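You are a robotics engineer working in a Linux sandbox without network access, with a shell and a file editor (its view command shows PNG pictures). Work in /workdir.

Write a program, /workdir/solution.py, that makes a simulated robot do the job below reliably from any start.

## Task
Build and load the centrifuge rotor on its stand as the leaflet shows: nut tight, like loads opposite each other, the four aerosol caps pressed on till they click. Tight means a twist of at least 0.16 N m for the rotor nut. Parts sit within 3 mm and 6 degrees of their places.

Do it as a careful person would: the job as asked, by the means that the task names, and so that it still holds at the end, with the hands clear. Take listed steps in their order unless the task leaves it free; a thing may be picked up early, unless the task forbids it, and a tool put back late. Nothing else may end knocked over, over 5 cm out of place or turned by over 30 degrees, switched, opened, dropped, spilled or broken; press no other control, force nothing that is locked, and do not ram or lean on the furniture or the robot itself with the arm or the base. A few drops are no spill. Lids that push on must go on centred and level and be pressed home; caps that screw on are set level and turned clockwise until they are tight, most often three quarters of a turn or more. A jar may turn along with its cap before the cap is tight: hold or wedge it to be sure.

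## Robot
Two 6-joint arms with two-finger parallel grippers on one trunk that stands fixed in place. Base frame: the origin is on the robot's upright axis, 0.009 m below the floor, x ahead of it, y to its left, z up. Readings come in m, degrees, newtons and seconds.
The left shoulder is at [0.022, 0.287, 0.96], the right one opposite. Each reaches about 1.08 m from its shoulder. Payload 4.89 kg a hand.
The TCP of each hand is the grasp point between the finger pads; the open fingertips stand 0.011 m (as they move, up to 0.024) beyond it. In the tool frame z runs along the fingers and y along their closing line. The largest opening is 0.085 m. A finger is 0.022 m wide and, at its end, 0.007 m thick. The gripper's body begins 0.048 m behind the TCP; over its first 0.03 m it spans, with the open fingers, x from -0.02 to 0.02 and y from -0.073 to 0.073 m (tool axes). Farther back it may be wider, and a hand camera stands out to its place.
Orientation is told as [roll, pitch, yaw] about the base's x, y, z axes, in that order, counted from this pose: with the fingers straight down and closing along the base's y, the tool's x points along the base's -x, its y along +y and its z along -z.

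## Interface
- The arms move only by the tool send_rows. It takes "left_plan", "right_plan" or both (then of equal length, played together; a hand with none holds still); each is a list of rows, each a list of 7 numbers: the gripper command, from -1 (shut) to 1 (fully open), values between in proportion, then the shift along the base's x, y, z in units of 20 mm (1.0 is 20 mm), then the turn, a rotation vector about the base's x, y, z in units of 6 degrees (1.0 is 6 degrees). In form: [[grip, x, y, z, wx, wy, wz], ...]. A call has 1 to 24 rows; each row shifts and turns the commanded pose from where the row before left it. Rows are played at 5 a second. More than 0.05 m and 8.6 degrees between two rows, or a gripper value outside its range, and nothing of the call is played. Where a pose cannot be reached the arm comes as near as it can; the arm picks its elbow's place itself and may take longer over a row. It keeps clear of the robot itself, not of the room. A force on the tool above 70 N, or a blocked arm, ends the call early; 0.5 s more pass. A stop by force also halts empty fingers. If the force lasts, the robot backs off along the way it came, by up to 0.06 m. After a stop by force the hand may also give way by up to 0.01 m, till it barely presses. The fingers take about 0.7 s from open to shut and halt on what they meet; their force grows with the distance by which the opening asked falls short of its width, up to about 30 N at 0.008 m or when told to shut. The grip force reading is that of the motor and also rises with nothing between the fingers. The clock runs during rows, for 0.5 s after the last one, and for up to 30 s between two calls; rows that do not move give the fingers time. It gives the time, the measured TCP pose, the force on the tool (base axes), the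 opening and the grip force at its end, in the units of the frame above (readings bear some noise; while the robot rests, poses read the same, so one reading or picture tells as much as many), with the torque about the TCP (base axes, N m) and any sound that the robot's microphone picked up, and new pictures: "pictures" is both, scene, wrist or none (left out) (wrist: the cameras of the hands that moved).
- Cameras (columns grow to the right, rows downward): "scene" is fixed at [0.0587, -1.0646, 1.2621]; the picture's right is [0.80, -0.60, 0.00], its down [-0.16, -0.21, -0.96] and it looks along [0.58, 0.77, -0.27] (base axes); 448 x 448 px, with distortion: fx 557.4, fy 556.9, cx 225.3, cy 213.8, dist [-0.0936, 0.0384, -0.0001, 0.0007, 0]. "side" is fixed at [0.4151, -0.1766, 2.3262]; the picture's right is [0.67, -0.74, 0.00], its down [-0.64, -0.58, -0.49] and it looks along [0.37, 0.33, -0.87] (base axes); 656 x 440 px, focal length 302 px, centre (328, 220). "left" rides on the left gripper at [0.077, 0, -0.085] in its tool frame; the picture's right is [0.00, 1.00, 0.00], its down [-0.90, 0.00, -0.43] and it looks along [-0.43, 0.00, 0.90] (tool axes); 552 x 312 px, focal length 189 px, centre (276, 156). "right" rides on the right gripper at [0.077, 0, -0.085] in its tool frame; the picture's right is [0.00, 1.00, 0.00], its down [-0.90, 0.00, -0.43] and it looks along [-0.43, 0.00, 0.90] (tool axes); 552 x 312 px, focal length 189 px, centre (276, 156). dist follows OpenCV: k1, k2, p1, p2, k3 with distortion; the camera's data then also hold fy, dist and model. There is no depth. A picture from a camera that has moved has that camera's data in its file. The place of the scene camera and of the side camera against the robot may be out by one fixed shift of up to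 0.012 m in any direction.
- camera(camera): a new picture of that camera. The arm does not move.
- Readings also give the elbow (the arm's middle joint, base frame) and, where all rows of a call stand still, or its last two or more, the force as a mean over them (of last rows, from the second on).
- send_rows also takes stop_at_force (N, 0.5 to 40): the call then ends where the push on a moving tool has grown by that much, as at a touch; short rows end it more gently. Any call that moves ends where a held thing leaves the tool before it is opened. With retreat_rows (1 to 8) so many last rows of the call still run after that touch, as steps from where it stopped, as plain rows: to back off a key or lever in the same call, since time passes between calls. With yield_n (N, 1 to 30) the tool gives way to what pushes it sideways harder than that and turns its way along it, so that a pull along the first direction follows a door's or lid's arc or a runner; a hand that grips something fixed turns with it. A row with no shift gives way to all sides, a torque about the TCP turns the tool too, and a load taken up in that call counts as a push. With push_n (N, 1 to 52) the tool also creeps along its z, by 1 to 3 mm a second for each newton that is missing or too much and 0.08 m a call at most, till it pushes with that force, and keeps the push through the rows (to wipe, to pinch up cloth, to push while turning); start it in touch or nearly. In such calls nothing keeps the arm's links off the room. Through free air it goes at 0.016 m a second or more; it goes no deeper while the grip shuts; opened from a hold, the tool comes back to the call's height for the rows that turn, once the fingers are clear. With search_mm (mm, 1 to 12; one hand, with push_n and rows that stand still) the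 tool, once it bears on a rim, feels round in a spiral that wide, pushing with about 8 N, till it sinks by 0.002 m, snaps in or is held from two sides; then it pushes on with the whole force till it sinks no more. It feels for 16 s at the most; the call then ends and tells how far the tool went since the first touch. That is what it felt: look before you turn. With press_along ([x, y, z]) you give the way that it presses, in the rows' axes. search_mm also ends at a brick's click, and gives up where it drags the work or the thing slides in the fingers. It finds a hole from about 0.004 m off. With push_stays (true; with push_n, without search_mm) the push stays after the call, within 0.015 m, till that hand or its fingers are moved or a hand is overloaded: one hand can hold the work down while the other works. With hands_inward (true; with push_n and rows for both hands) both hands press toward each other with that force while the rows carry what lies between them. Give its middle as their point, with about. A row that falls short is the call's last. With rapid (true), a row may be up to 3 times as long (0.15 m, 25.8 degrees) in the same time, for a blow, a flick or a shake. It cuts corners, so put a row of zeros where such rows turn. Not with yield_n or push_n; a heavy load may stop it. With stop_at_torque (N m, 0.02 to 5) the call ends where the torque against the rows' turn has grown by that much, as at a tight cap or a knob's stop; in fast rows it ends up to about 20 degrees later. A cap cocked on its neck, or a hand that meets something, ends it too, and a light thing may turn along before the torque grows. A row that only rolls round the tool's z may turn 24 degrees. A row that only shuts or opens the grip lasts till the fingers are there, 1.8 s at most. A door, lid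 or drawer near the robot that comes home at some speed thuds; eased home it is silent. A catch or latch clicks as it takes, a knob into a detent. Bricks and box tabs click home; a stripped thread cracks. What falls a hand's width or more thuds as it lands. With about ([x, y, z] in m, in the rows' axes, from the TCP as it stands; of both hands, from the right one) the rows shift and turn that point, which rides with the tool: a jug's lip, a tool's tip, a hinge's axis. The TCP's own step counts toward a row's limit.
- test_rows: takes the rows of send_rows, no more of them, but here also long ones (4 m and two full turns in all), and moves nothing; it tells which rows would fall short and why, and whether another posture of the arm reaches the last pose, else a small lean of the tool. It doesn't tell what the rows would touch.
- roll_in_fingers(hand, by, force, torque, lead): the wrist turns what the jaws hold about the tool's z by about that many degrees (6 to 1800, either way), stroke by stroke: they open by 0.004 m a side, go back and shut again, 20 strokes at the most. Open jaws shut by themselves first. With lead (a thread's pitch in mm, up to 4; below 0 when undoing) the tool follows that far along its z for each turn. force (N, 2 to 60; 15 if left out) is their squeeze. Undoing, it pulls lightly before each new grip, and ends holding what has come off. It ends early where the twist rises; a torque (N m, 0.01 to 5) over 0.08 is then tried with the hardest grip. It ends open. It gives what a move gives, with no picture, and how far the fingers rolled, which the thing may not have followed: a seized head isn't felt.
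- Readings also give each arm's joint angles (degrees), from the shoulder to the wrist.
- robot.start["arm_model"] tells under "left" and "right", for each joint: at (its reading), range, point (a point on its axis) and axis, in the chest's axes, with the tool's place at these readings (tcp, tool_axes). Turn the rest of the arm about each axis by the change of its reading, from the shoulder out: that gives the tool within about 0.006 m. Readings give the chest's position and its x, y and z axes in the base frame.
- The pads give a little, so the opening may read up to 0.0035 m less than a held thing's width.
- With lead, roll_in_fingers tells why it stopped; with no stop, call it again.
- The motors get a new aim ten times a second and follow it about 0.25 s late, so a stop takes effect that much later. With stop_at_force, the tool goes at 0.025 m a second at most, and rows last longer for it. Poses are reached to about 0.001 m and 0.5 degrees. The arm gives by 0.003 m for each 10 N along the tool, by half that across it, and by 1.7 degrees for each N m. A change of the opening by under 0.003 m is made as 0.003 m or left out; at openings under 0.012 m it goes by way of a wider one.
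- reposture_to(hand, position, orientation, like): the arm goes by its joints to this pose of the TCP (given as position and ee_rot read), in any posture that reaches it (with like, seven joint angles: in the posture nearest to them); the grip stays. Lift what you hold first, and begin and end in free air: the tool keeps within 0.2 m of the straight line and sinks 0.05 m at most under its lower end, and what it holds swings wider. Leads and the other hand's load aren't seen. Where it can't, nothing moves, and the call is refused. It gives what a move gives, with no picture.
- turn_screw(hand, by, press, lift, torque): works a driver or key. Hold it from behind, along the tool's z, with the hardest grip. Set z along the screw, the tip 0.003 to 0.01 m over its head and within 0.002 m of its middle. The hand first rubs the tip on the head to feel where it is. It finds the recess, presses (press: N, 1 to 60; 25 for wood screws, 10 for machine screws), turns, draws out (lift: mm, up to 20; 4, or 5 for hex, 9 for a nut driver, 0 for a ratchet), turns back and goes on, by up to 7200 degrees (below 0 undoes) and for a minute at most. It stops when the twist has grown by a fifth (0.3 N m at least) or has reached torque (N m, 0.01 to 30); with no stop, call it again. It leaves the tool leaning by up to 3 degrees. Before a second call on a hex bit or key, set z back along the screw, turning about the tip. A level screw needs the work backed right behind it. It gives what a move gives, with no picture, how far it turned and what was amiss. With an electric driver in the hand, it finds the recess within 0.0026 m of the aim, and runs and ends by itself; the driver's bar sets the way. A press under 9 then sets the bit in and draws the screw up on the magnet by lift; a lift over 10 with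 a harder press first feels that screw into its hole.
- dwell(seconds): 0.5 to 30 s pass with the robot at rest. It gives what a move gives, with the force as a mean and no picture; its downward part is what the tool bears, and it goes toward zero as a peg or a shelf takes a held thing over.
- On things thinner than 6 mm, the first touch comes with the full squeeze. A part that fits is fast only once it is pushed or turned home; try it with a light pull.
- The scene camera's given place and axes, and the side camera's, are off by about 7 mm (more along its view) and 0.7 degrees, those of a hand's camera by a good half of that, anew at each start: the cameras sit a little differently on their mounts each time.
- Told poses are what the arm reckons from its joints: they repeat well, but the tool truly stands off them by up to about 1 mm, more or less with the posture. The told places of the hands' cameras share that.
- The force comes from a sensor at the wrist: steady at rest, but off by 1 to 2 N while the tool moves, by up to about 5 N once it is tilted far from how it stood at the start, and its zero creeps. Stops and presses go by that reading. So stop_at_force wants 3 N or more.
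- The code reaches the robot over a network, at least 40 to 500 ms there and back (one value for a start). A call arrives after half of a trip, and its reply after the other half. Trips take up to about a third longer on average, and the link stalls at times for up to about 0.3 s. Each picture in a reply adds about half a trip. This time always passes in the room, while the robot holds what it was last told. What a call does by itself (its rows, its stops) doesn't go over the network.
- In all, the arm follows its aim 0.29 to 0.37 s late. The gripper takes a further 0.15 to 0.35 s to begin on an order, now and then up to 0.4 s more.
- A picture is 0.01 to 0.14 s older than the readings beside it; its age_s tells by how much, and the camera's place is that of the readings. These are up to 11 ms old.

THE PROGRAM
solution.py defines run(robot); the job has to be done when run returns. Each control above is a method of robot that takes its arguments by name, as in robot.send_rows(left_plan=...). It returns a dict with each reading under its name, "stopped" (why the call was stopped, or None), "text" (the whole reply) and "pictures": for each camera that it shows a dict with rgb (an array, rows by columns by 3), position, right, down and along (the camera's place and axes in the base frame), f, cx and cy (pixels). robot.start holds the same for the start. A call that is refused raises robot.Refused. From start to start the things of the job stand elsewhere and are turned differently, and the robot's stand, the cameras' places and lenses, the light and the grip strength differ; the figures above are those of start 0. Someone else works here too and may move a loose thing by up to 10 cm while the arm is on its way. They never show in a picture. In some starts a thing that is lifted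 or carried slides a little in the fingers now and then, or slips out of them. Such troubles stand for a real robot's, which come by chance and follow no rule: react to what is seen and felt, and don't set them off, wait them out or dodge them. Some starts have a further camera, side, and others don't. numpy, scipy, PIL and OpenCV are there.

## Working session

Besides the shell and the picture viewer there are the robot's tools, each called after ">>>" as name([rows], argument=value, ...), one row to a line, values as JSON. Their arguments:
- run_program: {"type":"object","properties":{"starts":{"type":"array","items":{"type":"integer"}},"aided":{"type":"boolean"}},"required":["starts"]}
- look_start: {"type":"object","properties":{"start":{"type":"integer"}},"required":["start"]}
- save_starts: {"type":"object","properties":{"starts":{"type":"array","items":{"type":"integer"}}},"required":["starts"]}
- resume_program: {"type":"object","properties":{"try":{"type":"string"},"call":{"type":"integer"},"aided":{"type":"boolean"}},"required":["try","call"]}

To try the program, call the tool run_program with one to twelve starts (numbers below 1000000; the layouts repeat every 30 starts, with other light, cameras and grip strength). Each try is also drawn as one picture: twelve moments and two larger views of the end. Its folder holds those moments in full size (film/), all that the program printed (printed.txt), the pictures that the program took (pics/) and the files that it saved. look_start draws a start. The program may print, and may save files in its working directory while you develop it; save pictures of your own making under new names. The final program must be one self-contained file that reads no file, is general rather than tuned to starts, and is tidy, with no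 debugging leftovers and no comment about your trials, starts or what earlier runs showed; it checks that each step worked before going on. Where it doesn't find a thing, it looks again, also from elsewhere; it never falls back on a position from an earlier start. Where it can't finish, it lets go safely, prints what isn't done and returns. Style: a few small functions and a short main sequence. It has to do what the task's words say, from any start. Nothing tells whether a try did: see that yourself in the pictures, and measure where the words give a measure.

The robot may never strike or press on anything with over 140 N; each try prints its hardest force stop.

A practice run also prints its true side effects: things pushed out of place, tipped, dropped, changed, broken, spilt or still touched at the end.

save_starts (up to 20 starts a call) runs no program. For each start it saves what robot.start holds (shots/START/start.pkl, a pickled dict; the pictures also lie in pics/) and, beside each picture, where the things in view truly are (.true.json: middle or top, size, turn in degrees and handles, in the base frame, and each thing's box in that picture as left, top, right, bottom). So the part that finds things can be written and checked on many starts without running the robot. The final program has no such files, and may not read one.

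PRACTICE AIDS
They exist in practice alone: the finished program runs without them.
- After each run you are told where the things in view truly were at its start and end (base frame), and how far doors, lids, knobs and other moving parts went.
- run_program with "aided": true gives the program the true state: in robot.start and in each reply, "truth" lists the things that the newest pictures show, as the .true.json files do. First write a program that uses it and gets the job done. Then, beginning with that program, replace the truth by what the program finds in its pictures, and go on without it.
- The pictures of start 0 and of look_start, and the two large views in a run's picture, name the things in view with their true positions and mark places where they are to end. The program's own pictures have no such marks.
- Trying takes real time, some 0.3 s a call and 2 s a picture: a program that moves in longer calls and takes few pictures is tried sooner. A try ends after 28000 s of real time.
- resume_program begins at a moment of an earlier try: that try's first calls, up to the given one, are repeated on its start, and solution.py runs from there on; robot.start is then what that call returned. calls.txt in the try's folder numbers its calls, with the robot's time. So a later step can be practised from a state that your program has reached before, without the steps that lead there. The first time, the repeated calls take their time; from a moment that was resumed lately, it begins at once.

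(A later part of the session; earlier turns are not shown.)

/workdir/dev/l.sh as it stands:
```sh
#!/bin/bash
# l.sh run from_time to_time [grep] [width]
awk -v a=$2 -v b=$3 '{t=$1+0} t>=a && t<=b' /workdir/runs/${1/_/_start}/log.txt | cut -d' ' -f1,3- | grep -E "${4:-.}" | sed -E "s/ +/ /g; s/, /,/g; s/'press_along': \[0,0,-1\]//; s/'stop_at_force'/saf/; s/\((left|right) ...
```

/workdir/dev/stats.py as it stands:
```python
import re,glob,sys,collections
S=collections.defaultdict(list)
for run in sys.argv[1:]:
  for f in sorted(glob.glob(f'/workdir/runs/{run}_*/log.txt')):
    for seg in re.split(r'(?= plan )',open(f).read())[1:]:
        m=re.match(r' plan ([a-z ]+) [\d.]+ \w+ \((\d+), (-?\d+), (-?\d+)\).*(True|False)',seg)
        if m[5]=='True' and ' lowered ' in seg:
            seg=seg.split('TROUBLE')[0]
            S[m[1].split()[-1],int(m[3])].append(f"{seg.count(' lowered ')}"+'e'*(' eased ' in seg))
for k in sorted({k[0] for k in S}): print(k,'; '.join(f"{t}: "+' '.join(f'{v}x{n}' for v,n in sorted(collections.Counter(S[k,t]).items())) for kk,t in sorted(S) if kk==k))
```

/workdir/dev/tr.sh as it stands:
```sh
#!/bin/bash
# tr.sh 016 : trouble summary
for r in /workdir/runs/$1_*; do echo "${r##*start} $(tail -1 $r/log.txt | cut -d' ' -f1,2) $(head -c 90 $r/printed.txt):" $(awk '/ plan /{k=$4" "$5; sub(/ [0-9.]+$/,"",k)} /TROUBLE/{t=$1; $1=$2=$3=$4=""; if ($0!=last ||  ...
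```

>>> run_program(starts=[86,87,88,89,90,91,92,93,94,95,96,97])

```text
start 86: the program ran to its end; ended at 1089 s after 472 calls; force stops 0; side effects: none; picture: runs/023_start86/film.png
truly, at the start (base frame, m): rotor stand middle [0.822, 0.069, 0.799], turned -76.0 degrees; rotor cross middle [0.885, -0.206, 0.767], turned -84.0 degrees; rotor bucket middle [0.798, 0.246, 0.781], turned -88.0 degrees; yellow tube adapter middle [0.891, 0.243, 0.786], turned -179.0 degrees; short yellow sample tube middle [0.685, -0.109, 0.79], turned -85.0 degrees; short yellow sample tube middle [0.688, -0.147, 0.79], turned -85.0 degrees; rotor bucket middle [0.86, 0.369, 0.781], turned -95.0 degrees; red tube adapter middle [0.907, 0.449, 0.786], turned 5.0 degrees; long red sample tube middle [0.691, -0.185, 0.803], turned -85.0 degrees; rotor bucket middle [0.591, 0.452, 0.781], turned -156.0 degrees; yellow tube adapter middle [0.707, 0.245, 0.786], turned 119.0 degrees; short yellow sample tube middle [0.694, -0.223, 0.79], turned -85.0 degrees; short yellow sample tube middle [0.697, -0.261, 0.79], turned -85.0 degrees; rotor bucket middle [0.777, 0.458, 0.781], turned -86.0 degrees; red tube adapter middle [0.952, 0.36, 0.786], turned 177.0 degrees; long red sample tube middle [0.7, -0.299, 0.803], turned -85.0 degrees
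truly, at the end (base frame, m): rotor stand middle [0.822, 0.069, 0.799], turned -76.0 degrees; rotor cross middle [0.822, 0.069, 0.817], turned -76.0 degrees; rotor bucket middle [0.839, -0.002, 0.795], turned -76.0 degrees; yellow tube adapter middle [0.803, 0.139, 0.805], turned 104.0 degrees; short yellow sample tube middle [0.849, 0.003, 0.836], turned -53.0 degrees; short yellow sample tube middle [0.826, -0.003, 0.836], turned -85.0 degrees; rotor bucket middle [0.753, 0.052, 0.795], turned -166.0 degrees; red tube adapter middle [0.891, 0.087, 0.805], turned 14.0 degrees; long red sample tube middle [0.891, 0.087, 0.831], turned -41.0 degrees; rotor bucket middle [0.892, 0.087, 0.795], turned -166.0 degrees; yellow tube adapter middle [0.838, -0.001, 0.805], turned 104.0 degrees; short yellow sample tube middle [0.814, 0.143, 0.836], turned -42.0 degrees; short yellow sample tube middle [0.791, 0.136, 0.836], turned -11.0 degrees; rotor bucket middle [0.804, 0.138, 0.795], turned -76.0 degrees; red tube adapter middle [0.752, 0.051, 0.805], turned -166.0 degrees; long red sample tube middle [0.751, 0.051, 0.831], turned -55.0 degrees
Done.

start 87: the program ran to its end; ended at 1164 s after 456 calls; force stops 0; side effects: none; picture: runs/023_start87/film.png
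truly, at the start (base frame, m): rotor stand middle [0.848, -0.012, 0.805], turned -86.0 degrees; rotor cross middle [0.914, -0.302, 0.773], turned 131.0 degrees; rotor bucket middle [0.987, 0.228, 0.787], turned -166.0 degrees; yellow tube adapter middle [0.99, 0.076, 0.791], turned -78.0 degrees; short yellow sample tube middle [0.727, -0.216, 0.796], turned -86.0 degrees; short yellow sample tube middle [0.729, -0.254, 0.796], turned -86.0 degrees; rotor bucket middle [0.895, 0.185, 0.787], turned -101.0 degrees; red tube adapter middle [0.793, 0.197, 0.791], turned -39.0 degrees; long red sample tube middle [0.732, -0.292, 0.808], turned -86.0 degrees; rotor bucket middle [0.792, 0.287, 0.787], turned -9.0 degrees; yellow tube adapter middle [0.719, 0.174, 0.791], turned 175.0 degrees; short yellow sample tube middle [0.734, -0.33, 0.796], turned -86.0 degrees; short yellow sample tube middle [0.737, -0.368, 0.796], turned -86.0 degrees; rotor bucket middle [1.062, 0.375, 0.787], turned -71.0 degrees; red tube adapter middle [0.677, 0.296, 0.791], turned 115.0 degrees; long red sample tube middle [0.74, -0.406, 0.808], turned -86.0 degrees
truly, at the end (base frame, m): rotor stand middle [0.848, -0.012, 0.805], turned -86.0 degrees; rotor cross middle [0.848, -0.012, 0.822], turned -176.0 degrees; rotor bucket middle [0.853, -0.084, 0.8], turned 94.0 degrees; yellow tube adapter middle [0.853, -0.085, 0.81], turned -86.0 degrees; short yellow sample tube middle [0.854, 0.061, 0.841], turned -41.0 degrees; short yellow sample tube middle [0.83, 0.06, 0.841], turned -82.0 degrees; rotor bucket middle [0.843, 0.06, 0.8], turned -86.0 degrees; red tube adapter middle [0.919, -0.006, 0.81], turned 4.0 degrees; long red sample tube middle [0.918, -0.006, 0.836], turned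 -72.0 degrees; rotor bucket middle [0.92, -0.006, 0.8], turned 4.0 degrees; yellow tube adapter middle [0.842, 0.06, 0.81], turned 94.0 degrees; short yellow sample tube middle [0.864, -0.084, 0.841], turned -10.0 degrees; short yellow sample tube middle [0.841, -0.086, 0.841], turned -7.0 degrees; rotor bucket middle [0.775, -0.017, 0.8], turned -176.0 degrees; red tube adapter middle [0.776, -0.017, 0.81], turned 4.0 degrees; long red sample tube middle [0.777, -0.017, 0.836], turned -51.0 degrees
Done.

start 88: the program ran to its end; ended at 1242 s after 496 calls; force stops 0; side effects: none; picture: runs/023_start88/film.png
truly, at the start (base frame, m): rotor stand middle [0.828, -0.032, 0.797], turned -90.0 degrees; rotor cross middle [0.871, -0.292, 0.765], turned -138.0 degrees; rotor bucket middle [0.645, -0.008, 0.779], turned 162.0 degrees; yellow tube adapter middle [0.992, 0.088, 0.784], turned 5.0 degrees; short yellow sample tube middle [0.696, -0.196, 0.788], turned -89.0 degrees; short yellow sample tube middle [0.696, -0.234, 0.788], turned -89.0 degrees; rotor bucket middle [0.892, 0.214, 0.779], turned -91.0 degrees; red tube adapter middle [0.88, 0.124, 0.784], turned 120.0 degrees; long red sample tube middle [0.696, -0.272, 0.801], turned -89.0 degrees; rotor bucket middle [0.661, 0.287, 0.779], turned 165.0 degrees; yellow tube adapter middle [0.979, 0.313, 0.784], turned 30.0 degrees; short yellow sample tube middle [0.697, -0.31, 0.788], turned -89.0 degrees; short yellow sample tube middle [0.697, -0.348, 0.788], turned -89.0 degrees; rotor bucket middle [0.935, 0.402, 0.779], turned 28.0 degrees; red tube adapter middle [0.76, 0.264, 0.784], turned -71.0 degrees; long red sample tube middle [0.698, -0.386, 0.801], turned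 -89.0 degrees
truly, at the end (base frame, m): rotor stand middle [0.828, -0.032, 0.797], turned -90.0 degrees; rotor cross middle [0.828, -0.032, 0.815], turned -89.0 degrees; rotor bucket middle [0.9, -0.032, 0.793], turned -179.0 degrees; yellow tube adapter middle [0.829, -0.103, 0.802], turned -89.0 degrees; short yellow sample tube middle [0.839, 0.041, 0.834], turned -44.0 degrees; short yellow sample tube middle [0.816, 0.04, 0.834], turned -86.0 degrees; rotor bucket middle [0.828, 0.04, 0.793], turned -89.0 degrees; red tube adapter middle [0.899, -0.032, 0.802], turned -179.0 degrees; long red sample tube middle [0.9, -0.031, 0.828], turned -84.0 degrees; rotor bucket middle [0.829, -0.104, 0.793], turned 91.0 degrees; yellow tube adapter middle [0.828, 0.039, 0.802], turned -89.0 degrees; short yellow sample tube middle [0.841, -0.102, 0.834], turned -11.0 degrees; short yellow sample tube middle [0.817, -0.102, 0.834], turned 5.0 degrees; rotor bucket middle [0.756, -0.034, 0.793], turned 1.0 degrees; red tube adapter middle [0.756, -0.034, 0.802], turned 1.0 degrees; long red sample tube middle [0.756, -0.034, 0.828], turned -65.0 degrees
Done.

start 89: the program ran to its end; ended at 1013 s after 455 calls; force stops 0; side effects: none; picture: runs/023_start89/film.png
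truly, at the start (base frame, m): rotor stand middle [0.856, 0.017, 0.802], turned -87.0 degrees; rotor cross middle [0.874, -0.293, 0.77], turned -69.0 degrees; rotor bucket middle [1.027, 0.019, 0.784], turned -176.0 degrees; yellow tube adapter middle [0.705, -0.024, 0.788], turned -104.0 degrees; short yellow sample tube middle [0.717, -0.176, 0.793], turned -89.0 degrees; short yellow sample tube middle [0.717, -0.214, 0.793], turned -89.0 degrees; rotor bucket middle [0.936, 0.177, 0.784], turned -82.0 degrees; red tube adapter middle [0.676, 0.047, 0.788], turned -152.0 degrees; long red sample tube middle [0.718, -0.252, 0.805], turned -89.0 degrees; rotor bucket middle [0.815, 0.34, 0.784], turned 179.0 degrees; yellow tube adapter middle [0.946, 0.332, 0.788], turned -38.0 degrees; short yellow sample tube middle [0.719, -0.29, 0.793], turned -89.0 degrees; short yellow sample tube middle [0.719, -0.328, 0.793], turned -89.0 degrees; rotor bucket middle [1.007, 0.407, 0.784], turned 110.0 degrees; red tube adapter middle [0.694, 0.125, 0.788], turned -26.0 degrees; long red sample tube middle [0.72, -0.366, 0.805], turned -89.0 degrees
truly, at the end (base frame, m): rotor stand middle [0.856, 0.017, 0.802], turned -87.0 degrees; rotor cross middle [0.856, 0.018, 0.819], turned -89.0 degrees; rotor bucket middle [0.784, 0.016, 0.797], turned -179.0 degrees; yellow tube adapter middle [0.856, -0.055, 0.807], turned -89.0 degrees; short yellow sample tube middle [0.844, -0.054, 0.838], turned -104.0 degrees; short yellow sample tube middle [0.867, -0.054, 0.838], turned -132.0 degrees; rotor bucket middle [0.857, -0.055, 0.797], turned -89.0 degrees; red tube adapter middle [0.928, 0.018, 0.807], turned -179.0 degrees; long red sample tube middle [0.927, 0.019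, 0.833], turned -55.0 degrees; rotor bucket middle [0.928, 0.018, 0.797], turned -179.0 degrees; yellow tube adapter middle [0.855, 0.09, 0.807], turned -88.0 degrees; short yellow sample tube middle [0.866, 0.089, 0.838], turned 3.0 degrees; short yellow sample tube middle [0.843, 0.089, 0.838], turned -29.0 degrees; rotor bucket middle [0.855, 0.09, 0.797], turned 92.0 degrees; red tube adapter middle [0.784, 0.016, 0.807], turned 1.0 degrees; long red sample tube middle [0.782, 0.016, 0.833], turned -67.0 degrees
Done.

start 90: the program ran to its end; ended at 1021 s after 460 calls; force stops 0; side effects: none; picture: runs/023_start90/film.png
truly, at the start (base frame, m): rotor stand middle [0.849, -0.04, 0.798], turned -86.0 degrees; rotor cross middle [0.89, -0.305, 0.766], turned -100.0 degrees; rotor bucket middle [0.933, 0.159, 0.78], turned -90.0 degrees; yellow tube adapter middle [0.996, -0.015, 0.785], turned 29.0 degrees; short yellow sample tube middle [0.727, -0.243, 0.789], turned -86.0 degrees; short yellow sample tube middle [0.73, -0.281, 0.789], turned -86.0 degrees; rotor bucket middle [0.849, 0.154, 0.78], turned -155.0 degrees; red tube adapter middle [0.66, 0.097, 0.785], turned 141.0 degrees; long red sample tube middle [0.732, -0.319, 0.802], turned -86.0 degrees; rotor bucket middle [0.624, 0.341, 0.78], turned -109.0 degrees; yellow tube adapter middle [0.973, 0.318, 0.785], turned 17.0 degrees; short yellow sample tube middle [0.734, -0.357, 0.789], turned -86.0 degrees; short yellow sample tube middle [0.737, -0.395, 0.789], turned -86.0 degrees; rotor bucket middle [0.895, 0.316, 0.78], turned -173.0 degrees; red tube adapter middle [0.775, 0.131, 0.785], turned -140.0 degrees; long red sample tube middle [0.739, -0.433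, 0.802], turned -86.0 degrees
truly, at the end (base frame, m): rotor stand middle [0.849, -0.04, 0.798], turned -86.0 degrees; rotor cross middle [0.849, -0.039, 0.816], turned -87.0 degrees; rotor bucket middle [0.846, 0.032, 0.794], turned -87.0 degrees; yellow tube adapter middle [0.854, -0.112, 0.803], turned 94.0 degrees; short yellow sample tube middle [0.865, -0.11, 0.835], turned -11.0 degrees; short yellow sample tube middle [0.842, -0.111, 0.835], turned -82.0 degrees; rotor bucket middle [0.854, -0.112, 0.794], turned -87.0 degrees; red tube adapter middle [0.777, -0.045, 0.803], turned -177.0 degrees; long red sample tube middle [0.92, -0.037, 0.829], turned -72.0 degrees; rotor bucket middle [0.921, -0.036, 0.794], turned -177.0 degrees; yellow tube adapter middle [0.845, 0.031, 0.803], turned -87.0 degrees; short yellow sample tube middle [0.856, 0.033, 0.835], turned -8.0 degrees; short yellow sample tube middle [0.833, 0.032, 0.835], turned -26.0 degrees; rotor bucket middle [0.778, -0.044, 0.794], turned -177.0 degrees; red tube adapter middle [0.921, -0.036, 0.803], turned -177.0 degrees; long red sample tube middle [0.776, -0.045, 0.829], turned -52.0 degrees
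Done.

start 91: the program ran to its end; ended at 1176 s after 515 calls; force stops 0; side effects: none; picture: runs/023_start91/film.png
truly, at the start (base frame, m): rotor stand middle [0.889, -0.026, 0.791], turned -89.0 degrees; rotor cross middle [0.912, -0.339, 0.759], turned -161.0 degrees; rotor bucket middle [0.923, 0.153, 0.773], turned -105.0 degrees; yellow tube adapter middle [0.694, 0.111, 0.777], turned 54.0 degrees; short yellow sample tube middle [0.758, -0.224, 0.782], turned -89.0 degrees; short yellow sample tube middle [0.759, -0.262, 0.782], turned -89.0 degrees; rotor bucket middle [0.975, 0.26, 0.773], turned -153.0 degrees; red tube adapter middle [0.736, -0.1, 0.777], turned 30.0 degrees; long red sample tube middle [0.76, -0.3, 0.794], turned -89.0 degrees; rotor bucket middle [0.675, 0.316, 0.773], turned 169.0 degrees; yellow tube adapter middle [0.898, 0.231, 0.777], turned -103.0 degrees; short yellow sample tube middle [0.76, -0.338, 0.782], turned -89.0 degrees; short yellow sample tube middle [0.761, -0.376, 0.782], turned -89.0 degrees; rotor bucket middle [0.853, 0.349, 0.773], turned -145.0 degrees; red tube adapter middle [1.03, 0.171, 0.777], turned -128.0 degrees; long red sample tube middle [0.762, -0.414, 0.794], turned -89.0 degrees
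truly, at the end (base frame, m): rotor stand middle [0.889, -0.026, 0.791], turned -89.0 degrees; rotor cross middle [0.889, -0.026, 0.809], turned -180.0 degrees; rotor bucket middle [0.89, -0.097, 0.787], turned -90.0 degrees; yellow tube adapter middle [0.888, 0.045, 0.796], turned 90.0 degrees; short yellow sample tube middle [0.899, 0.045, 0.828], turned -46.0 degrees; short yellow sample tube middle [0.876, 0.045, 0.828], turned -89.0 degrees; rotor bucket middle [0.816, -0.027, 0.787], turned -180.0 degrees; red tube adapter middle [0.96, -0.026, 0.796], turned 0.0 degrees; long red sample tube middle [0.959, -0.027, 0.822], turned -77.0 degrees; rotor bucket middle [0.96, -0.026, 0.787], turned -180.0 degrees; yellow tube adapter middle [0.889, -0.098, 0.796], turned -90.0 degrees; short yellow sample tube middle [0.9, -0.1, 0.827], turned -15.0 degrees; short yellow sample tube middle [0.877, -0.099, 0.828], turned -14.0 degrees; rotor bucket middle [0.888, 0.046, 0.787], turned -90.0 degrees; red tube adapter middle [0.816, -0.026, 0.796], turned -180.0 degrees; long red sample tube middle [0.816, -0.026, 0.822], turned -61.0 degrees
Done.

start 92: the program ran to its end; ended at 1149 s after 518 calls; force stops 0; side effects: none; picture: runs/023_start92/film.png
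truly, at the start (base frame, m): rotor stand middle [0.879, 0.032, 0.804], turned -87.0 degrees; rotor cross middle [0.915, -0.226, 0.772], turned -125.0 degrees; rotor bucket middle [0.843, 0.279, 0.786], turned -25.0 degrees; yellow tube adapter middle [0.659, 0.318, 0.79], turned -132.0 degrees; short yellow sample tube middle [0.733, -0.154, 0.795], turned -88.0 degrees; short yellow sample tube middle [0.735, -0.192, 0.795], turned -88.0 degrees; rotor bucket middle [0.746, 0.215, 0.786], turned 128.0 degrees; red tube adapter middle [0.831, 0.191, 0.79], turned 34.0 degrees; long red sample tube middle [0.736, -0.23, 0.808], turned -88.0 degrees; rotor bucket middle [0.656, 0.431, 0.786], turned 68.0 degrees; yellow tube adapter middle [0.983, 0.364, 0.79], turned 77.0 degrees; short yellow sample tube middle [0.737, -0.268, 0.795], turned -88.0 degrees; short yellow sample tube middle [0.738, -0.306, 0.795], turned -88.0 degrees; rotor bucket middle [0.946, 0.438, 0.786], turned -105.0 degrees; red tube adapter middle [0.842, 0.424, 0.79], turned -89.0 degrees; long red sample tube middle [0.739, -0.344, 0.808], turned -88.0 degrees
truly, at the end (base frame, m): rotor stand middle [0.879, 0.032, 0.804], turned -87.0 degrees; rotor cross middle [0.878, 0.032, 0.822], turned -88.0 degrees; rotor bucket middle [0.876, 0.103, 0.8], turned -88.0 degrees; yellow tube adapter middle [0.88, -0.04, 0.809], turned -88.0 degrees; short yellow sample tube middle [0.869, -0.039, 0.841], turned -103.0 degrees; short yellow sample tube middle [0.892, -0.039, 0.841], turned -132.0 degrees; rotor bucket middle [0.95, 0.035, 0.8], turned -178.0 degrees; red tube adapter middle [0.95, 0.035, 0.809], turned 2.0 degrees; long red sample tube middle [0.952, 0.035, 0.835], turned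 -62.0 degrees; rotor bucket middle [0.881, -0.041, 0.8], turned 92.0 degrees; yellow tube adapter middle [0.876, 0.104, 0.809], turned 92.0 degrees; short yellow sample tube middle [0.887, 0.105, 0.841], turned -43.0 degrees; short yellow sample tube middle [0.864, 0.106, 0.841], turned -26.0 degrees; rotor bucket middle [0.807, 0.03, 0.8], turned -178.0 degrees; red tube adapter middle [0.807, 0.029, 0.809], turned -179.0 degrees; long red sample tube middle [0.805, 0.029, 0.835], turned -84.0 degrees
Done.

start 93: the program ran to its end; ended at 701 s after 357 calls; force stops 0; side effects: none; picture: runs/023_start93/film.png
truly, at the start (base frame, m): rotor stand middle [0.883, 0.209, 0.796], turned -84.0 degrees; rotor cross middle [0.943, -0.044, 0.764], turned 112.0 degrees; rotor bucket middle [0.683, 0.273, 0.778], turned 55.0 degrees; yellow tube adapter middle [1.051, 0.136, 0.783], turned 179.0 degrees; short yellow sample tube middle [0.77, 0.0, 0.787], turned -84.0 degrees; short yellow sample tube middle [0.774, -0.038, 0.787], turned -84.0 degrees; rotor bucket middle [0.839, 0.547, 0.778], turned -10.0 degrees; red tube adapter middle [0.753, 0.511, 0.783], turned 72.0 degrees; long red sample tube middle [0.778, -0.075, 0.8], turned -84.0 degrees; rotor bucket middle [0.659, 0.563, 0.778], turned 20.0 degrees; yellow tube adapter middle [0.885, 0.384, 0.783], turned -21.0 degrees; short yellow sample tube middle [0.782, -0.113, 0.787], turned -84.0 degrees; short yellow sample tube middle [0.786, -0.151, 0.787], turned -84.0 degrees; rotor bucket middle [1.105, 0.569, 0.778], turned -37.0 degrees; red tube adapter middle [0.781, 0.383, 0.783], turned -30.0 degrees; long red sample tube middle [0.79, -0.189, 0.8], turned -84.0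 degrees
truly, at the end (base frame, m): rotor stand middle [0.883, 0.208, 0.796], turned -84.0 degrees; rotor cross middle [0.883, 0.208, 0.814], turned 97.0 degrees; rotor bucket middle [0.891, 0.137, 0.792], turned 97.0 degrees; yellow tube adapter middle [1.051, 0.136, 0.783], turned 179.0 degrees; short yellow sample tube middle [0.77, 0.0, 0.787], turned -84.0 degrees; short yellow sample tube middle [0.774, -0.038, 0.787], turned -84.0 degrees; rotor bucket middle [0.874, 0.28, 0.792], turned -84.0 degrees; red tube adapter middle [0.753, 0.511, 0.783], turned 72.0 degrees; long red sample tube middle [0.778, -0.075, 0.8], turned -84.0 degrees; rotor bucket middle [0.954, 0.217, 0.792], turned 7.0 degrees; yellow tube adapter middle [0.799, 0.403, 0.783], turned 0.0 degrees; short yellow sample tube middle [0.782, -0.113, 0.787], turned -84.0 degrees; short yellow sample tube middle [0.786, -0.151, 0.787], turned -84.0 degrees; rotor bucket middle [1.105, 0.569, 0.778], turned -37.0 degrees; red tube adapter middle [0.74, 0.311, 0.783], turned 0.0 degrees; long red sample tube middle [0.79, -0.189, 0.8], turned -84.0 degrees
Gave up: there is no place to put the bucket aside. Not done: bucket, yellow adapter, yellow adapter, red adapter, red adapter, red tube, yellow tube, yellow tube, yellow tube, yellow tube, red tube, cap, cap, cap, cap, levelling

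start 94: the program ran to its end; ended at 1120 s after 544 calls; force stops 0; side effects: none; picture: runs/023_start94/film.png
truly, at the start (base frame, m): rotor stand middle [0.911, -0.073, 0.802], turned -1.0 degrees; rotor cross middle [0.887, -0.359, 0.77], turned -99.0 degrees; rotor bucket middle [0.856, 0.154, 0.784], turned -50.0 degrees; yellow tube adapter middle [0.752, 0.33, 0.789], turned -20.0 degrees; short yellow sample tube middle [0.738, -0.236, 0.793], turned -87.0 degrees; short yellow sample tube middle [0.741, -0.274, 0.793], turned -87.0 degrees; rotor bucket middle [0.971, 0.228, 0.784], turned -37.0 degrees; red tube adapter middle [0.752, -0.093, 0.789], turned 170.0 degrees; long red sample tube middle [0.743, -0.312, 0.806], turned -87.0 degrees; rotor bucket middle [1.068, 0.197, 0.784], turned -67.0 degrees; yellow tube adapter middle [0.677, 0.04, 0.789], turned 32.0 degrees; short yellow sample tube middle [0.745, -0.35, 0.793], turned -87.0 degrees; short yellow sample tube middle [0.748, -0.387, 0.793], turned -87.0 degrees; rotor bucket middle [0.85, 0.316, 0.784], turned 78.0 degrees; red tube adapter middle [0.777, 0.091, 0.789], turned -25.0 degrees; long red sample tube middle [0.75, -0.425, 0.806], turned -87.0 degrees
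truly, at the end (base frame, m): rotor stand middle [0.911, -0.073, 0.802], turned -1.0 degrees; rotor cross middle [0.911, -0.073, 0.82], turned -92.0 degrees; rotor bucket middle [0.913, -0.001, 0.798], turned -92.0 degrees; yellow tube adapter middle [0.908, -0.144, 0.807], turned -92.0 degrees; short yellow sample tube middle [0.896, -0.143, 0.839], turned -88.0 degrees; short yellow sample tube middle [0.918, -0.145, 0.839], turned -136.0 degrees; rotor bucket middle [0.908, -0.145, 0.798], turned -92.0 degrees; red tube adapter middle [0.982, -0.077, 0.807], turned 178.0 degrees; long red sample tube middle [0.982, -0.077, 0.833], turned -76.0 degrees; rotor bucket middle [0.839, -0.07, 0.798], turned 178.0 degrees; yellow tube adapter middle [0.912, -0.001, 0.807], turned 88.0 degrees; short yellow sample tube middle [0.923, -0.003, 0.839], turned -1.0 degrees; short yellow sample tube middle [0.9, -0.002, 0.839], turned -31.0 degrees; rotor bucket middle [0.982, -0.076, 0.798], turned -2.0 degrees; red tube adapter middle [0.839, -0.07, 0.807], turned -2.0 degrees; long red sample tube middle [0.84, -0.07, 0.833], turned -67.0 degrees
Done.

start 95: the program ran to its end; ended at 1217 s after 566 calls; force stops 0; side effects: none; picture: runs/023_start95/film.png
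truly, at the start (base frame, m): rotor stand middle [0.834, 0.049, 0.792], turned -86.0 degrees; rotor cross middle [0.897, -0.236, 0.761], turned 86.0 degrees; rotor bucket middle [0.734, 0.268, 0.775], turned 56.0 degrees; yellow tube adapter middle [0.661, 0.085, 0.779], turned -105.0 degrees; short yellow sample tube middle [0.677, -0.106, 0.784], turned -92.0 degrees; short yellow sample tube middle [0.676, -0.144, 0.784], turned -92.0 degrees; rotor bucket middle [0.963, 0.243, 0.775], turned -98.0 degrees; red tube adapter middle [0.957, 0.388, 0.779], turned 54.0 degrees; long red sample tube middle [0.674, -0.182, 0.796], turned -92.0 degrees; rotor bucket middle [0.64, 0.389, 0.775], turned 177.0 degrees; yellow tube adapter middle [0.887, 0.377, 0.779], turned 116.0 degrees; short yellow sample tube middle [0.673, -0.22, 0.784], turned -92.0 degrees; short yellow sample tube middle [0.671, -0.258, 0.784], turned -92.0 degrees; rotor bucket middle [0.965, 0.492, 0.775], turned -104.0 degrees; red tube adapter middle [0.796, 0.459, 0.779], turned -111.0 degrees; long red sample tube middle [0.67, -0.296, 0.796], turned -92.0 degrees
truly, at the end (base frame, m): rotor stand middle [0.833, 0.049, 0.792], turned -86.0 degrees; rotor cross middle [0.833, 0.049, 0.81], turned 93.0 degrees; rotor bucket middle [0.837, -0.022, 0.788], turned 93.0 degrees; yellow tube adapter middle [0.837, -0.022, 0.798], turned -87.0 degrees; short yellow sample tube middle [0.825, -0.023, 0.829], turned -102.0 degrees; short yellow sample tube middle [0.848, -0.022, 0.829], turned -132.0 degrees; rotor bucket middle [0.83, 0.122, 0.788], turned -87.0 degrees; red tube adapter middle [0.761, 0.046, 0.798], turned 4.0 degrees; long red sample tube middle [0.904, 0.054, 0.824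], turned -54.0 degrees; rotor bucket middle [0.904, 0.054, 0.788], turned -177.0 degrees; yellow tube adapter middle [0.83, 0.122, 0.798], turned 93.0 degrees; short yellow sample tube middle [0.84, 0.122, 0.829], turned -42.0 degrees; short yellow sample tube middle [0.818, 0.122, 0.829], turned 112.0 degrees; rotor bucket middle [0.761, 0.046, 0.788], turned -176.0 degrees; red tube adapter middle [0.904, 0.054, 0.798], turned -177.0 degrees; long red sample tube middle [0.762, 0.046, 0.824], turned -68.0 degrees
Done.

start 96: the program ran to its end; ended at 1433 s after 618 calls; force stops 0; side effects: none; picture: runs/023_start96/film.png
truly, at the start (base frame, m): rotor stand middle [0.956, 0.03, 0.788], turned 92.0 degrees; rotor cross middle [0.963, -0.239, 0.756], turned 94.0 degrees; rotor bucket middle [1.008, 0.202, 0.77], turned -98.0 degrees; yellow tube adapter middle [0.742, -0.026, 0.775], turned -31.0 degrees; short yellow sample tube middle [0.783, -0.143, 0.779], turned -83.0 degrees; short yellow sample tube middle [0.788, -0.181, 0.779], turned -83.0 degrees; rotor bucket middle [1.099, 0.431, 0.77], turned 11.0 degrees; red tube adapter middle [0.692, 0.327, 0.775], turned -114.0 degrees; long red sample tube middle [0.792, -0.218, 0.792], turned -83.0 degrees; rotor bucket middle [0.94, 0.305, 0.77], turned -33.0 degrees; yellow tube adapter middle [0.82, 0.459, 0.775], turned 74.0 degrees; short yellow sample tube middle [0.797, -0.256, 0.779], turned -83.0 degrees; short yellow sample tube middle [0.801, -0.294, 0.779], turned -83.0 degrees; rotor bucket middle [0.939, 0.424, 0.77], turned -110.0 degrees; red tube adapter middle [0.754, 0.136, 0.775], turned -178.0 degrees; long red sample tube middle [0.806, -0.331,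 0.792], turned -83.0 degrees
truly, at the end (base frame, m): rotor stand middle [0.956, 0.03, 0.788], turned 92.0 degrees; rotor cross middle [0.956, 0.03, 0.806], turned 93.0 degrees; rotor bucket middle [0.959, -0.043, 0.784], turned -87.0 degrees; yellow tube adapter middle [0.959, -0.042, 0.794], turned -87.0 degrees; short yellow sample tube middle [0.963, 0.101, 0.825], turned -38.0 degrees; short yellow sample tube middle [0.94, 0.1, 0.825], turned -52.0 degrees; rotor bucket middle [0.884, 0.026, 0.784], turned 4.0 degrees; red tube adapter middle [0.884, 0.026, 0.794], turned 4.0 degrees; long red sample tube middle [1.028, 0.034, 0.82], turned -72.0 degrees; rotor bucket middle [1.029, 0.033, 0.784], turned 3.0 degrees; yellow tube adapter middle [0.952, 0.102, 0.794], turned 93.0 degrees; short yellow sample tube middle [0.97, -0.041, 0.825], turned -48.0 degrees; short yellow sample tube middle [0.947, -0.041, 0.825], turned -17.0 degrees; rotor bucket middle [0.952, 0.102, 0.784], turned -87.0 degrees; red tube adapter middle [1.028, 0.034, 0.794], turned -177.0 degrees; long red sample tube middle [0.884, 0.026, 0.82], turned -64.0 degrees
Done.

start 97: the program ran to its end; ended at 1147 s after 481 calls; force stops 0; side effects: none; picture: runs/023_start97/film.png
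truly, at the start (base frame, m): rotor stand middle [0.838, 0.054, 0.798], turned -83.0 degrees; rotor cross middle [0.927, -0.193, 0.766], turned 178.0 degrees; rotor bucket middle [0.889, 0.229, 0.78], turned -40.0 degrees; yellow tube adapter middle [0.632, 0.383, 0.784], turned -71.0 degrees; short yellow sample tube middle [0.724, -0.14, 0.789], turned -83.0 degrees; short yellow sample tube middle [0.729, -0.177, 0.789], turned -83.0 degrees; rotor bucket middle [0.875, 0.377, 0.78], turned -171.0 degrees; red tube adapter middle [1.064, 0.37, 0.784], turned -155.0 degrees; long red sample tube middle [0.734, -0.215, 0.801], turned -83.0 degrees; rotor bucket middle [0.717, 0.356, 0.78], turned -94.0 degrees; yellow tube adapter middle [0.616, 0.277, 0.784], turned -64.0 degrees; short yellow sample tube middle [0.738, -0.253, 0.789], turned -83.0 degrees; short yellow sample tube middle [0.743, -0.29, 0.789], turned -83.0 degrees; rotor bucket middle [0.813, 0.478, 0.78], turned 3.0 degrees; red tube adapter middle [0.641, 0.204, 0.784], turned 145.0 degrees; long red sample tube middle [0.747, -0.328, 0.801], turned -83.0 degrees
truly, at the end (base frame, m): rotor stand middle [0.838, 0.054, 0.798], turned -83.0 degrees; rotor cross middle [0.838, 0.054, 0.815], turned -172.0 degrees; rotor bucket middle [0.826, 0.126, 0.793], turned -82.0 degrees; yellow tube adapter middle [0.848, -0.018, 0.803], turned -82.0 degrees; short yellow sample tube middle [0.836, -0.018, 0.834], turned -151.0 degrees; short yellow sample tube middle [0.837, 0.125, 0.834], turned -57.0 degrees; rotor bucket middle [0.908, 0.065, 0.793], turned -172.0 degrees; red tube adapter middle [0.766, 0.043, 0.803], turned -172.0 degrees; long red sample tube middle [0.908, 0.066, 0.829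], turned -43.0 degrees; rotor bucket middle [0.848, -0.018, 0.793], turned -82.0 degrees; yellow tube adapter middle [0.826, 0.125, 0.803], turned -82.0 degrees; short yellow sample tube middle [0.859, -0.015, 0.834], turned -3.0 degrees; short yellow sample tube middle [0.814, 0.122, 0.834], turned -18.0 degrees; rotor bucket middle [0.766, 0.043, 0.793], turned 8.0 degrees; red tube adapter middle [0.908, 0.066, 0.803], turned -172.0 degrees; long red sample tube middle [0.767, 0.043, 0.829], turned -63.0 degrees
Done.
```

```bash
cd /workdir/dev; ./tr.sh 023; python3 stats.py 023
```

```text
86 1089s cpu57 Done.: 489s [yellow adapter] SLIP; 945s [cap] gone;
87 1164s cpu53 Done.:
88 1241s cpu56 Done.:
89 1013s cpu54 Done.:
90 1020s cpu57 Done.: 101s [nut] gone;
91 1176s cpu53 Done.:
92 1149s cpu57 Done.: 607s [red adapter] SLIP; 1010s [cap] SLIP;
93 701s cpu67 Gave up: there is no place to put the bucket aside. Not done: bucket, yellow adapter, yell: 427s [aside yellow] there is no place to put the bucket aside;
94 1120s cpu59 Done.: 962s [cap] SLIP;
95 1217s cpu75 Done.: 98s [cross] SLIP; 120s [cross] SLIP; 704s [yellow tube] SLIP; 808s [yellow tube] the yellow tube doesn't go in;
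96 1432s cpu81 Done.: 629s [red adapter] SLIP; 728s [red adapter] moved; 1056s [cap] the cap has slid too far in the fingers; 1278s [cap] SLIP;
97 1146s cpu56 Done.: 460s [bucket] moved;
adapter -50: 1x1; 0: 1x9; 10: 1x15; 20: 1x7 1ex2; 30: 1x7 1ex2; 40: 1x1
bucket 0: 1x2; 10: 1x25 2ex1; 20: 1x10; 30: 1x4; 40: 1x3; 50: 1x2
cap -50: 1x4 1ex12; -40: 1ex1; -30: 1x1; 0: 1ex1; 10: 1x1 1ex1; 20: 1x2 1ex1; 30: 1x2 1ex3; 40: 1x5 1ex3; 50: 1x6 1ex1; 60: 2ex1
cross 10: 1x9 1ex1; 30: 1x1 1ex1
nut 0: 1x4; 10: 1x5 1ex2; 20: 1x1
tube 0: 1x12 1ex2; 10: 1x26 1ex3; 20: 1x16 1ex1; 30: 1x4; 40: 1x2 3ex1
```

```bash
cd /workdir/dev && ls && wc -l src/* && ./l.sh 023_93 300 470 "" 200 | head -120
```

```text
base.py
bench1.pkl
bench24.pkl
bench3.pkl
bench6.pkl
bench8.pkl
bench9.pkl
build.sh
cal1.py
calR.npy
caps.pkl
d1.py
e1.py
e2.py
e3.py
e4.py
e5.py
ed.py
ex1.py
ex2.py
ex3.py
ex4.py
ex5.py
g1.py
g2.py
g3.py
geo.py
harness.py
l.sh
lint.py
lv.py
m1.py
m10.py
m2.py
m3.py
m4.py
m5.py
m6.py
m7.py
m8.py
m9.py
o1
o2
pre.py
q1.py
q2.py
q3.py
q4.py
res.sh
rp.py
s.py
show.py
sl.py
sol.py
src
src_v1
src_v2
src_v3
src_v4
st.py
stats.py
summ.py
sv.py
t10.py
t11.py
t12.py
t13.py
t14.py
t15.py
t2.py
t3.py
t4.py
t5.py
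t6.py
t7.py
t8.py
t9.py
t_drop.py
t_dry.py
t_find.py
t_plan.py
tr.sh
v.py
vis.py
x_lay.py
x_top.py
z.py
z2.py
  142 src/1_geometry.py
  123 src/2_parts.py
  213 src/3_vision.py
  153 src/4_find.py
  140 src/5_arm.py
  238 src/6_plan.py
  255 src/7_bench.py
  402 src/8_handle.py
  115 src/9_job.py
 1781 total
300s #109 l24 {'stop_at_torque': 0.25} [883. 208.2 866.1] [0.2,0.0,151.0] F [0.1,0.7,-0.2] o 0.034 36.5 STOP row 7 : the torque grew by the amount asked
300s twist True 7.5 2.95e-05 0 [ 100. 700. -200.]
302s #110 l1 [883. 208.1 866.2] [0.2,0.0,151.3] F [0.3,-0.3,-0.2] o 0.0447 0 
304s #111 l6 [883. 208.1 866.2] [0.2,0.0,158.9] F [0.5,-0.5,-0.1] o 0.0447 0.1 
306s #112 l1 [883.2 208.4 866.4] [0.2,0.0,158.9] F [0.6,0.3,0.1] o 0.034 36.6 
307s #113 l24 {'stop_at_torque': 0.25} [883.2 208.3 866.3] [0.1,-0.1,157.4] F [0.6,1.1,0.4] o 0.034 36.6 STOP row 3 : the torque grew by the amount asked
307s twist True 1.5 2.43e-05 0.27 [ 600. 1100. 400.]
308s #114 l1 [883.2 208.3 866.3] [0.2,-0.1,157.9] F [0.5,-0.4,-0.3] o 0.0447 0.1 
309s #115 l2 [883.4 207. 866.4] [0.2,-0.1,159.0] F [0.7,0.2,0.1] o 0.0447 0.2 
311s #116 l1 [883.4 207.1 866.4] [0.2,-0.1,158.9] F [0.4,0.3,0.1] o 0.0555 0.1 
312s #117 l3 [873.6 210.8 911. ] [0.2,-0.1,158.9] F [1.2,-0.4,0.1] o 0.0555 0 
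312s [14] tight 0.75 0.755
312s == checkpoint call 118 bucket
312s plan bucket 3.78 left (58,10,0) [660. 561.5 0. ] [954.5 216.6 16.1] True
317s #119 l18 [676.8 568. 873.8] [-0.2,-10.2,19.9] F [0.6,-0.2,-0.4] o 0.0695 0.1 
317s [15] pick bucket [-0. 0.6 -0. ] [ 0. 0. 463.] 0.8
319s #121 l1 [657.9 561.5 854.4] [-0.2,-10.1,20.5] F [0.5,-0.4,-0.1] o 0.0695 0.1 
321s #122 l1 {saf: 4} [658.6 561.8 819.4] [-0.2,-10.1,20.5] F [0.5,0.1,0.1] o 0.0695 0.1 
321s [16] close [-0.6 1.2 -0. ] [ 0. 0. 439.9] 0.744
323s #124 l1 [658.5 561.8 819.5] [-0.2,-10.1,20.6] F [0.4,0.0,0.0] o 0.058 36.3 
328s #125 l18 [946.2 270.9 910.6] [-0.4,-5.6,7.4] F [0.3,-0.2,-1.0] o 0.058 36.5 
329s #127 l2 [953.4 216.7 910.5] [-0.2,-10.1,7.4] F [0.3,-0.2,-1.7] o 0.058 36.2 
329s hold 0.775 [-0.2 -0.4 0.1] [-0.2,-0.4,0.1] 0.707 [-0.8 -0.1 1.5] [0.0,0.2,0.1] 
329s [17] held
329s [18] target cross [-0.2 0.1 0. ] [0.0,0.0,0.0] 0.748
329s room 1.17 0.611
336s #129 l15 {saf: 4} [953.2 217.6 834.6] [-0.6,-9.5,7.5] F [0.1,-0.3,-1.2] o 0.058 36.1 
336s lowered [ 0. 0.4 -1.1] [-0.2,0.2,0.1]
337s #130 l1 [953.3 217.6 834.8] [-0.7,-9.5,7.5] F [0.0,-0.3,0.0] o 0.0693 0 
339s #131 l3 [962.9 218.9 882.3] [-0.7,-9.5,7.5] F [0.1,-0.1,-0.4] o 0.0693 0.1 
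339s [19] target cross [-0.3 0.2 0. ] [0.0,0.0,-0.0] 0.745
339s [20] seated bucket 0.754
339s == checkpoint call 132 bucket
339s plan bucket 3.66 left (42,10,0) [683.7 272.8 0. ] [891.3 136.7 16.1] True
343s #133 l12 [697.7 263.1 875.8] [-0.2,-10.2,-34.8] F [0.2,-0.5,-0.3] o 0.0532 0.1 
343s [21] pick bucket [-0.1 -0.3 -0. ] [ 0. 0. -4.5] 0.775
344s #135 l1 [682.3 273.9 858.1] [-0.2,-10.3,-34.8] F [0.4,-0.3,0.3] o 0.0532 0 
346s #136 l1 {saf: 4} [681.7 273.7 822.4] [0.2,-9.8,-34.9] F [0.1,-0.5,0.2] o 0.0532 0 
346s [22] close [-0. -0.1 -0. ] [ 0. 0. 201.] 0.856
349s #138 l1 [681.7 273.7 822.7] [0.2,-9.8,-34.9] F [-0.2,-0.5,0.2] o 0.042 36.5 
354s #139 l19 [895.2 81.9 913.9] [0.0,-5.6,6.9] F [0.5,-0.9,-1.3] o 0.042 36.8 
355s #141 l2 [888.7 136.4 914.1] [0.3,-9.6,6.8] F [0.2,-0.4,-1.4] o 0.042 36.5 
355s hold 0.879 [ 0.3 -0.5 0.1] [-0.3,-0.2,0.3] 0.776 [-0.2 -0.4 1.1] [-0.2,0.1,0.2] 
355s [23] held
355s [24] target cross [ 0.2 -0.3 0. ] [0.0,0.0,0.1] 0.723
355s room 6.72 0.404
362s #143 l15 {saf: 4} [888.9 136.8 837.6] [-0.2,-9.6,6.9] F [0.5,-0.3,-1.2] o 0.042 36.4 
362s lowered [-0.6 0.1 -1.3] [-0.1,0.0,-0.3]
363s #144 l1 [888.9 136.8 837.7] [-0.2,-9.6,7.4] F [0.2,-0.2,-0.1] o 0.0532 0 
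364s #145 l3 [898.8 138.2 885. ] [-0.2,-9.6,7.4] F [-0.1,-0.3,-0.9] o 0.0532 0 
364s [25] target cross [-0.1 0. 0. ] [0.0,0.0,-0.3] 0.759
364s [26] seated bucket 0.836
364s == checkpoint call 146 bucket
364s plan bucket 3.72 left (42,10,0) [839. 546.5 0. ] [874.1 279.4 16.1] True
369s #147 l14 [842.5 563.1 876.2] [-0.1,-10.0,79.7] F [0.6,-0.2,-0.1] o 0.0532 0.1 
369s [27] pick bucket [-0.1 0.7 -0. ] [ 0. 0. -538.7] 0.717
370s #149 l1 [839. 544.8 857.2] [0.0,-10.1,79.1] F [1.0,0.5,0.1] o 0.0532 0 
372s #150 l1 {saf: 4} [837.9 544.7 821.8] [0.0,-10.1,79.1] F [0.8,0.5,0.1] o 0.0532 0.1 
372s [28] close [ 0.1 1.1 -0. ] [ 0. 0. -194.3] 0.83
375s #152 l1 [837.9 544.6 822.1] [0.0,-10.1,79.1] F [0.4,0.3,0.5] o 0.042 36.8 
379s #153 l16 [865. 333.9 913.5] [-0.2,-5.7,6.6] F [0.4,-0.6,-1.3] o 0.042 36.4 
380s #155 l2 [871.6 279.1 913.6] [0.1,-9.8,6.3] F [0.1,-0.1,-1.4] o 0.042 36.3 
380s hold 0.87 [ 0. -0.2 0.1] [0.0,0.3,0.0] 0.785 [-0.1 -0.2 0.3] [-0.0,0.3,-0.0] 
380s [29] held
380s [30] target cross [0.1 0.2 0. ] [0.0,0.0,0.1] 0.769
380s room 7.21 0.588
387s #157 l15 {saf: 4} [871.2 279.4 838.1] [0.1,-10.2,6.3] F [0.2,0.0,-1.0] o 0.042 36.6 
387s lowered [ 0.1 0.2 -0.2] [0.1,0.2,-0.2]
388s #158 l1 [871.2 279.4 838.2] [0.1,-10.3,6.3] F [0.0,0.0,0.1] o 0.0532 0.1 
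390s #159 l3 [880.2 280.8 885.2] [0.1,-10.2,6.3] F [0.3,-0.6,-0.6] o 0.0532 0 
390s [31] target cross [ 0. -0. 0.] [0.0,0.0,-0.1] 0.762
390s [32] seated bucket 0.79
390s == checkpoint call 160 bucket
390s plan aside red adapter 3.2 left (45,0,0) [781. 382.8 0. ] [740. 310. 0.] False
394s #161 l5 [797.8 372.6 876.7] [0.1,-0.3,-29.9] F [0.5,-0.6,-0.4] o 0.0565 0.1 
394s [33] pick red adapter [-0.2 -0.1 -0. ] [ 0. 0. -582.3] 0.979
395s #163 l1 [781. 382.8 862.5] [0.1,-0.3,-30.3] F [0.8,-0.2,0.0] o 0.0565 0 
398s #164 l1 {saf: 4} [781.2 382.9 827.3] [0.1,-0.2,-30.3] F [0.2,-0.2,0.3] o 0.0565 0 
398s [34] close [-0.2 0. -0. ] [ 0. 0. -688.1] 0.955
400s #166 l1 [781. 382.9 827.3] [-0.1,0.0,-30.3] F [0.7,-0.1,0.0] o 0.0447 36.8 
400s plan aside red adapter 3.07 left (45,0,0) [780.9 383.1 -0. ] [740. 310. 0.] False
402s #167 l6 [740. 309.9 857.2] [-0.4,0.1,0.0] F [0.6,-0.3,-1.1] o 0.0447 36.6 
402s hold 0.97 [-0.2 -0.4 -0. ] [-0.0,0.0,-0.1] 0.89 [-0.3 -0.4 0. ] [-0.0,0.0,-0.1] 
402s [35] down
406s #169 l9 {saf: 4} [740.1 310.6 827.1] [-0.3,0.1,-0.1] F [0.7,-0.1,1.0] o 0.0447 36.4 
406s lowered [ 0. -0. -0.2] [-0.2,0.1,-0.3]
407s #170 l1 [740.3 310.8 826.2] [-0.3,0.1,-0.1] F [0.6,-0.4,0.2] o 0.0555 0 
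408s #171 l3 [750.2 310.2 871.3] [-0.3,0.1,-0.1] F [0.4,-0.3,-0.3] o 0.0555 0 
408s plan aside yellow adapter 3.26 left (45,0,0) [885.5 383.1 0. ] [800. 400. 0.] False
412s #173 l6 [903.5 375.1 876.9] [0.2,0.0,-21.2] F [0.1,-0.4,-0.3] o 0.0555 0.1 
412s [36] pick yellow adapter [-0.2 -0. -0. ] [ 0. 0. 13.8] 0.975
414s #175 l1 [885.3 383.2 862. ] [0.2,-0.1,-21.1] F [0.8,-0.2,0.0] o 0.0555 0 
416s #176 l1 {saf: 4} [885. 382.7 827.9] [0.2,-0.1,-21.6] F [0.5,-0.4,0.1] o 0.0555 0.1 
416s [37] close [-0.3 0.1 -0. ] [ 0. 0. -30.9] 0.978
418s #178 l1 [884.9 382.7 827.9] [0.2,-0.1,-21.6] F [0.2,-0.7,0.2] o 0.0447 37.1 
418s plan aside yellow adapter 3.09 left (45,0,0) [885.1 382.8 -0. ] [800. 400. 0.] False
420s #179 l5 [799.9 400.2 857.6] [0.2,0.1,-0.3] F [0.6,-0.5,-1.1] o 0.0447 36.1 
420s hold 0.965 [-0.1 -0.4 0. ] [0.0,-0.0,0.0] 0.885 [-0.1 -0.4 0. ] [0.0,0.0,0.0] 
420s [38] down
424s #181 l9 {saf: 4} [799.9 400.5 827.7] [0.2,0.0,0.1] F [0.7,-0.2,0.4] o 0.0447 36.5 STOP row 9 : touch
424s lowered [ 0. 0.2 -0.2] [-0.0,0.1,0.2]
426s #182 l1 [799.9 400.5 827.7] [0.2,0.0,0.1] F [0.3,-0.2,0.1] o 0.0555 0 
427s #183 l3 [809.9 400. 872.9] [0.2,0.0,0.1] F [0.4,-0.5,-0.5] o 0.0555 0 
427s !! TROUBLE there is no place to put the bucket aside
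427s == checkpoint call 184 recover
431s #185 l4 [809.9 400. 958.4] [0.2,0.0,0.1] F [0.6,-0.1,-0.2] o 0.0555 0 
432s #186 l2 [858.6 399. 961.2] [0.0,2.7,-1.5] F [0.2,-0.3,-0.1] o 0.0853 0.1 
434s #188 l7 [796.9 385.2 966.8] [0.0,-17.6,48.5] F [1.0,0.2,-0.6] o 0.0853 0.1 
438s #190 l13 [797.9 415.2 966.3] [0.0,-17.4,-51.6] F [0.0,-1.3,-0.1] o 0.0853 0.1 
438s [39] again []
438s == checkpoint call 191 bucket
438s plan aside yellow adapter 3.21 left (45,0,0) [799.9 400.3 -0. ] [845. 490. 0.] False
443s #192 l7 [819.7 399.8 877.6] [0.0,0.1,0.0] F [0.4,-0.4,0.0] o 0.0565 0.1 
443s [40] pick yellow adapter [0.1 0.3 0. ] [ 0. 0. -226.3] 0.984
444s #194 l1 [799.9 401.1 862.7] [0.0,0.0,-0.1] F [0.7,-0.4,-0.4] o 0.0565 0.1 
446s #195 l1 {saf: 4} [799.7 401. 827.3] [0.0,0.1,-0.1] F [0.4,-0.3,0.4] o 0.0565 0.1 
446s [41] close [-0.1 -0. -0. ] [ 0. 0. -111.6] 0.974
449s #197 l1 [799.7 401. 827.6] [0.0,0.1,-0.1] F [0.3,-0.2,0.4] o 0.0447 36.7 
449s plan aside yellow adapter 3.09 left (45,0,0) [799.8 401.1 -0. ] [799.8 400.2 -0. ] False
450s #198 l3 [799.6 399.7 857.2] [0.0,0.1,-0.1] F [0.5,0.0,-1.4] o 0.0447 36.7 
```

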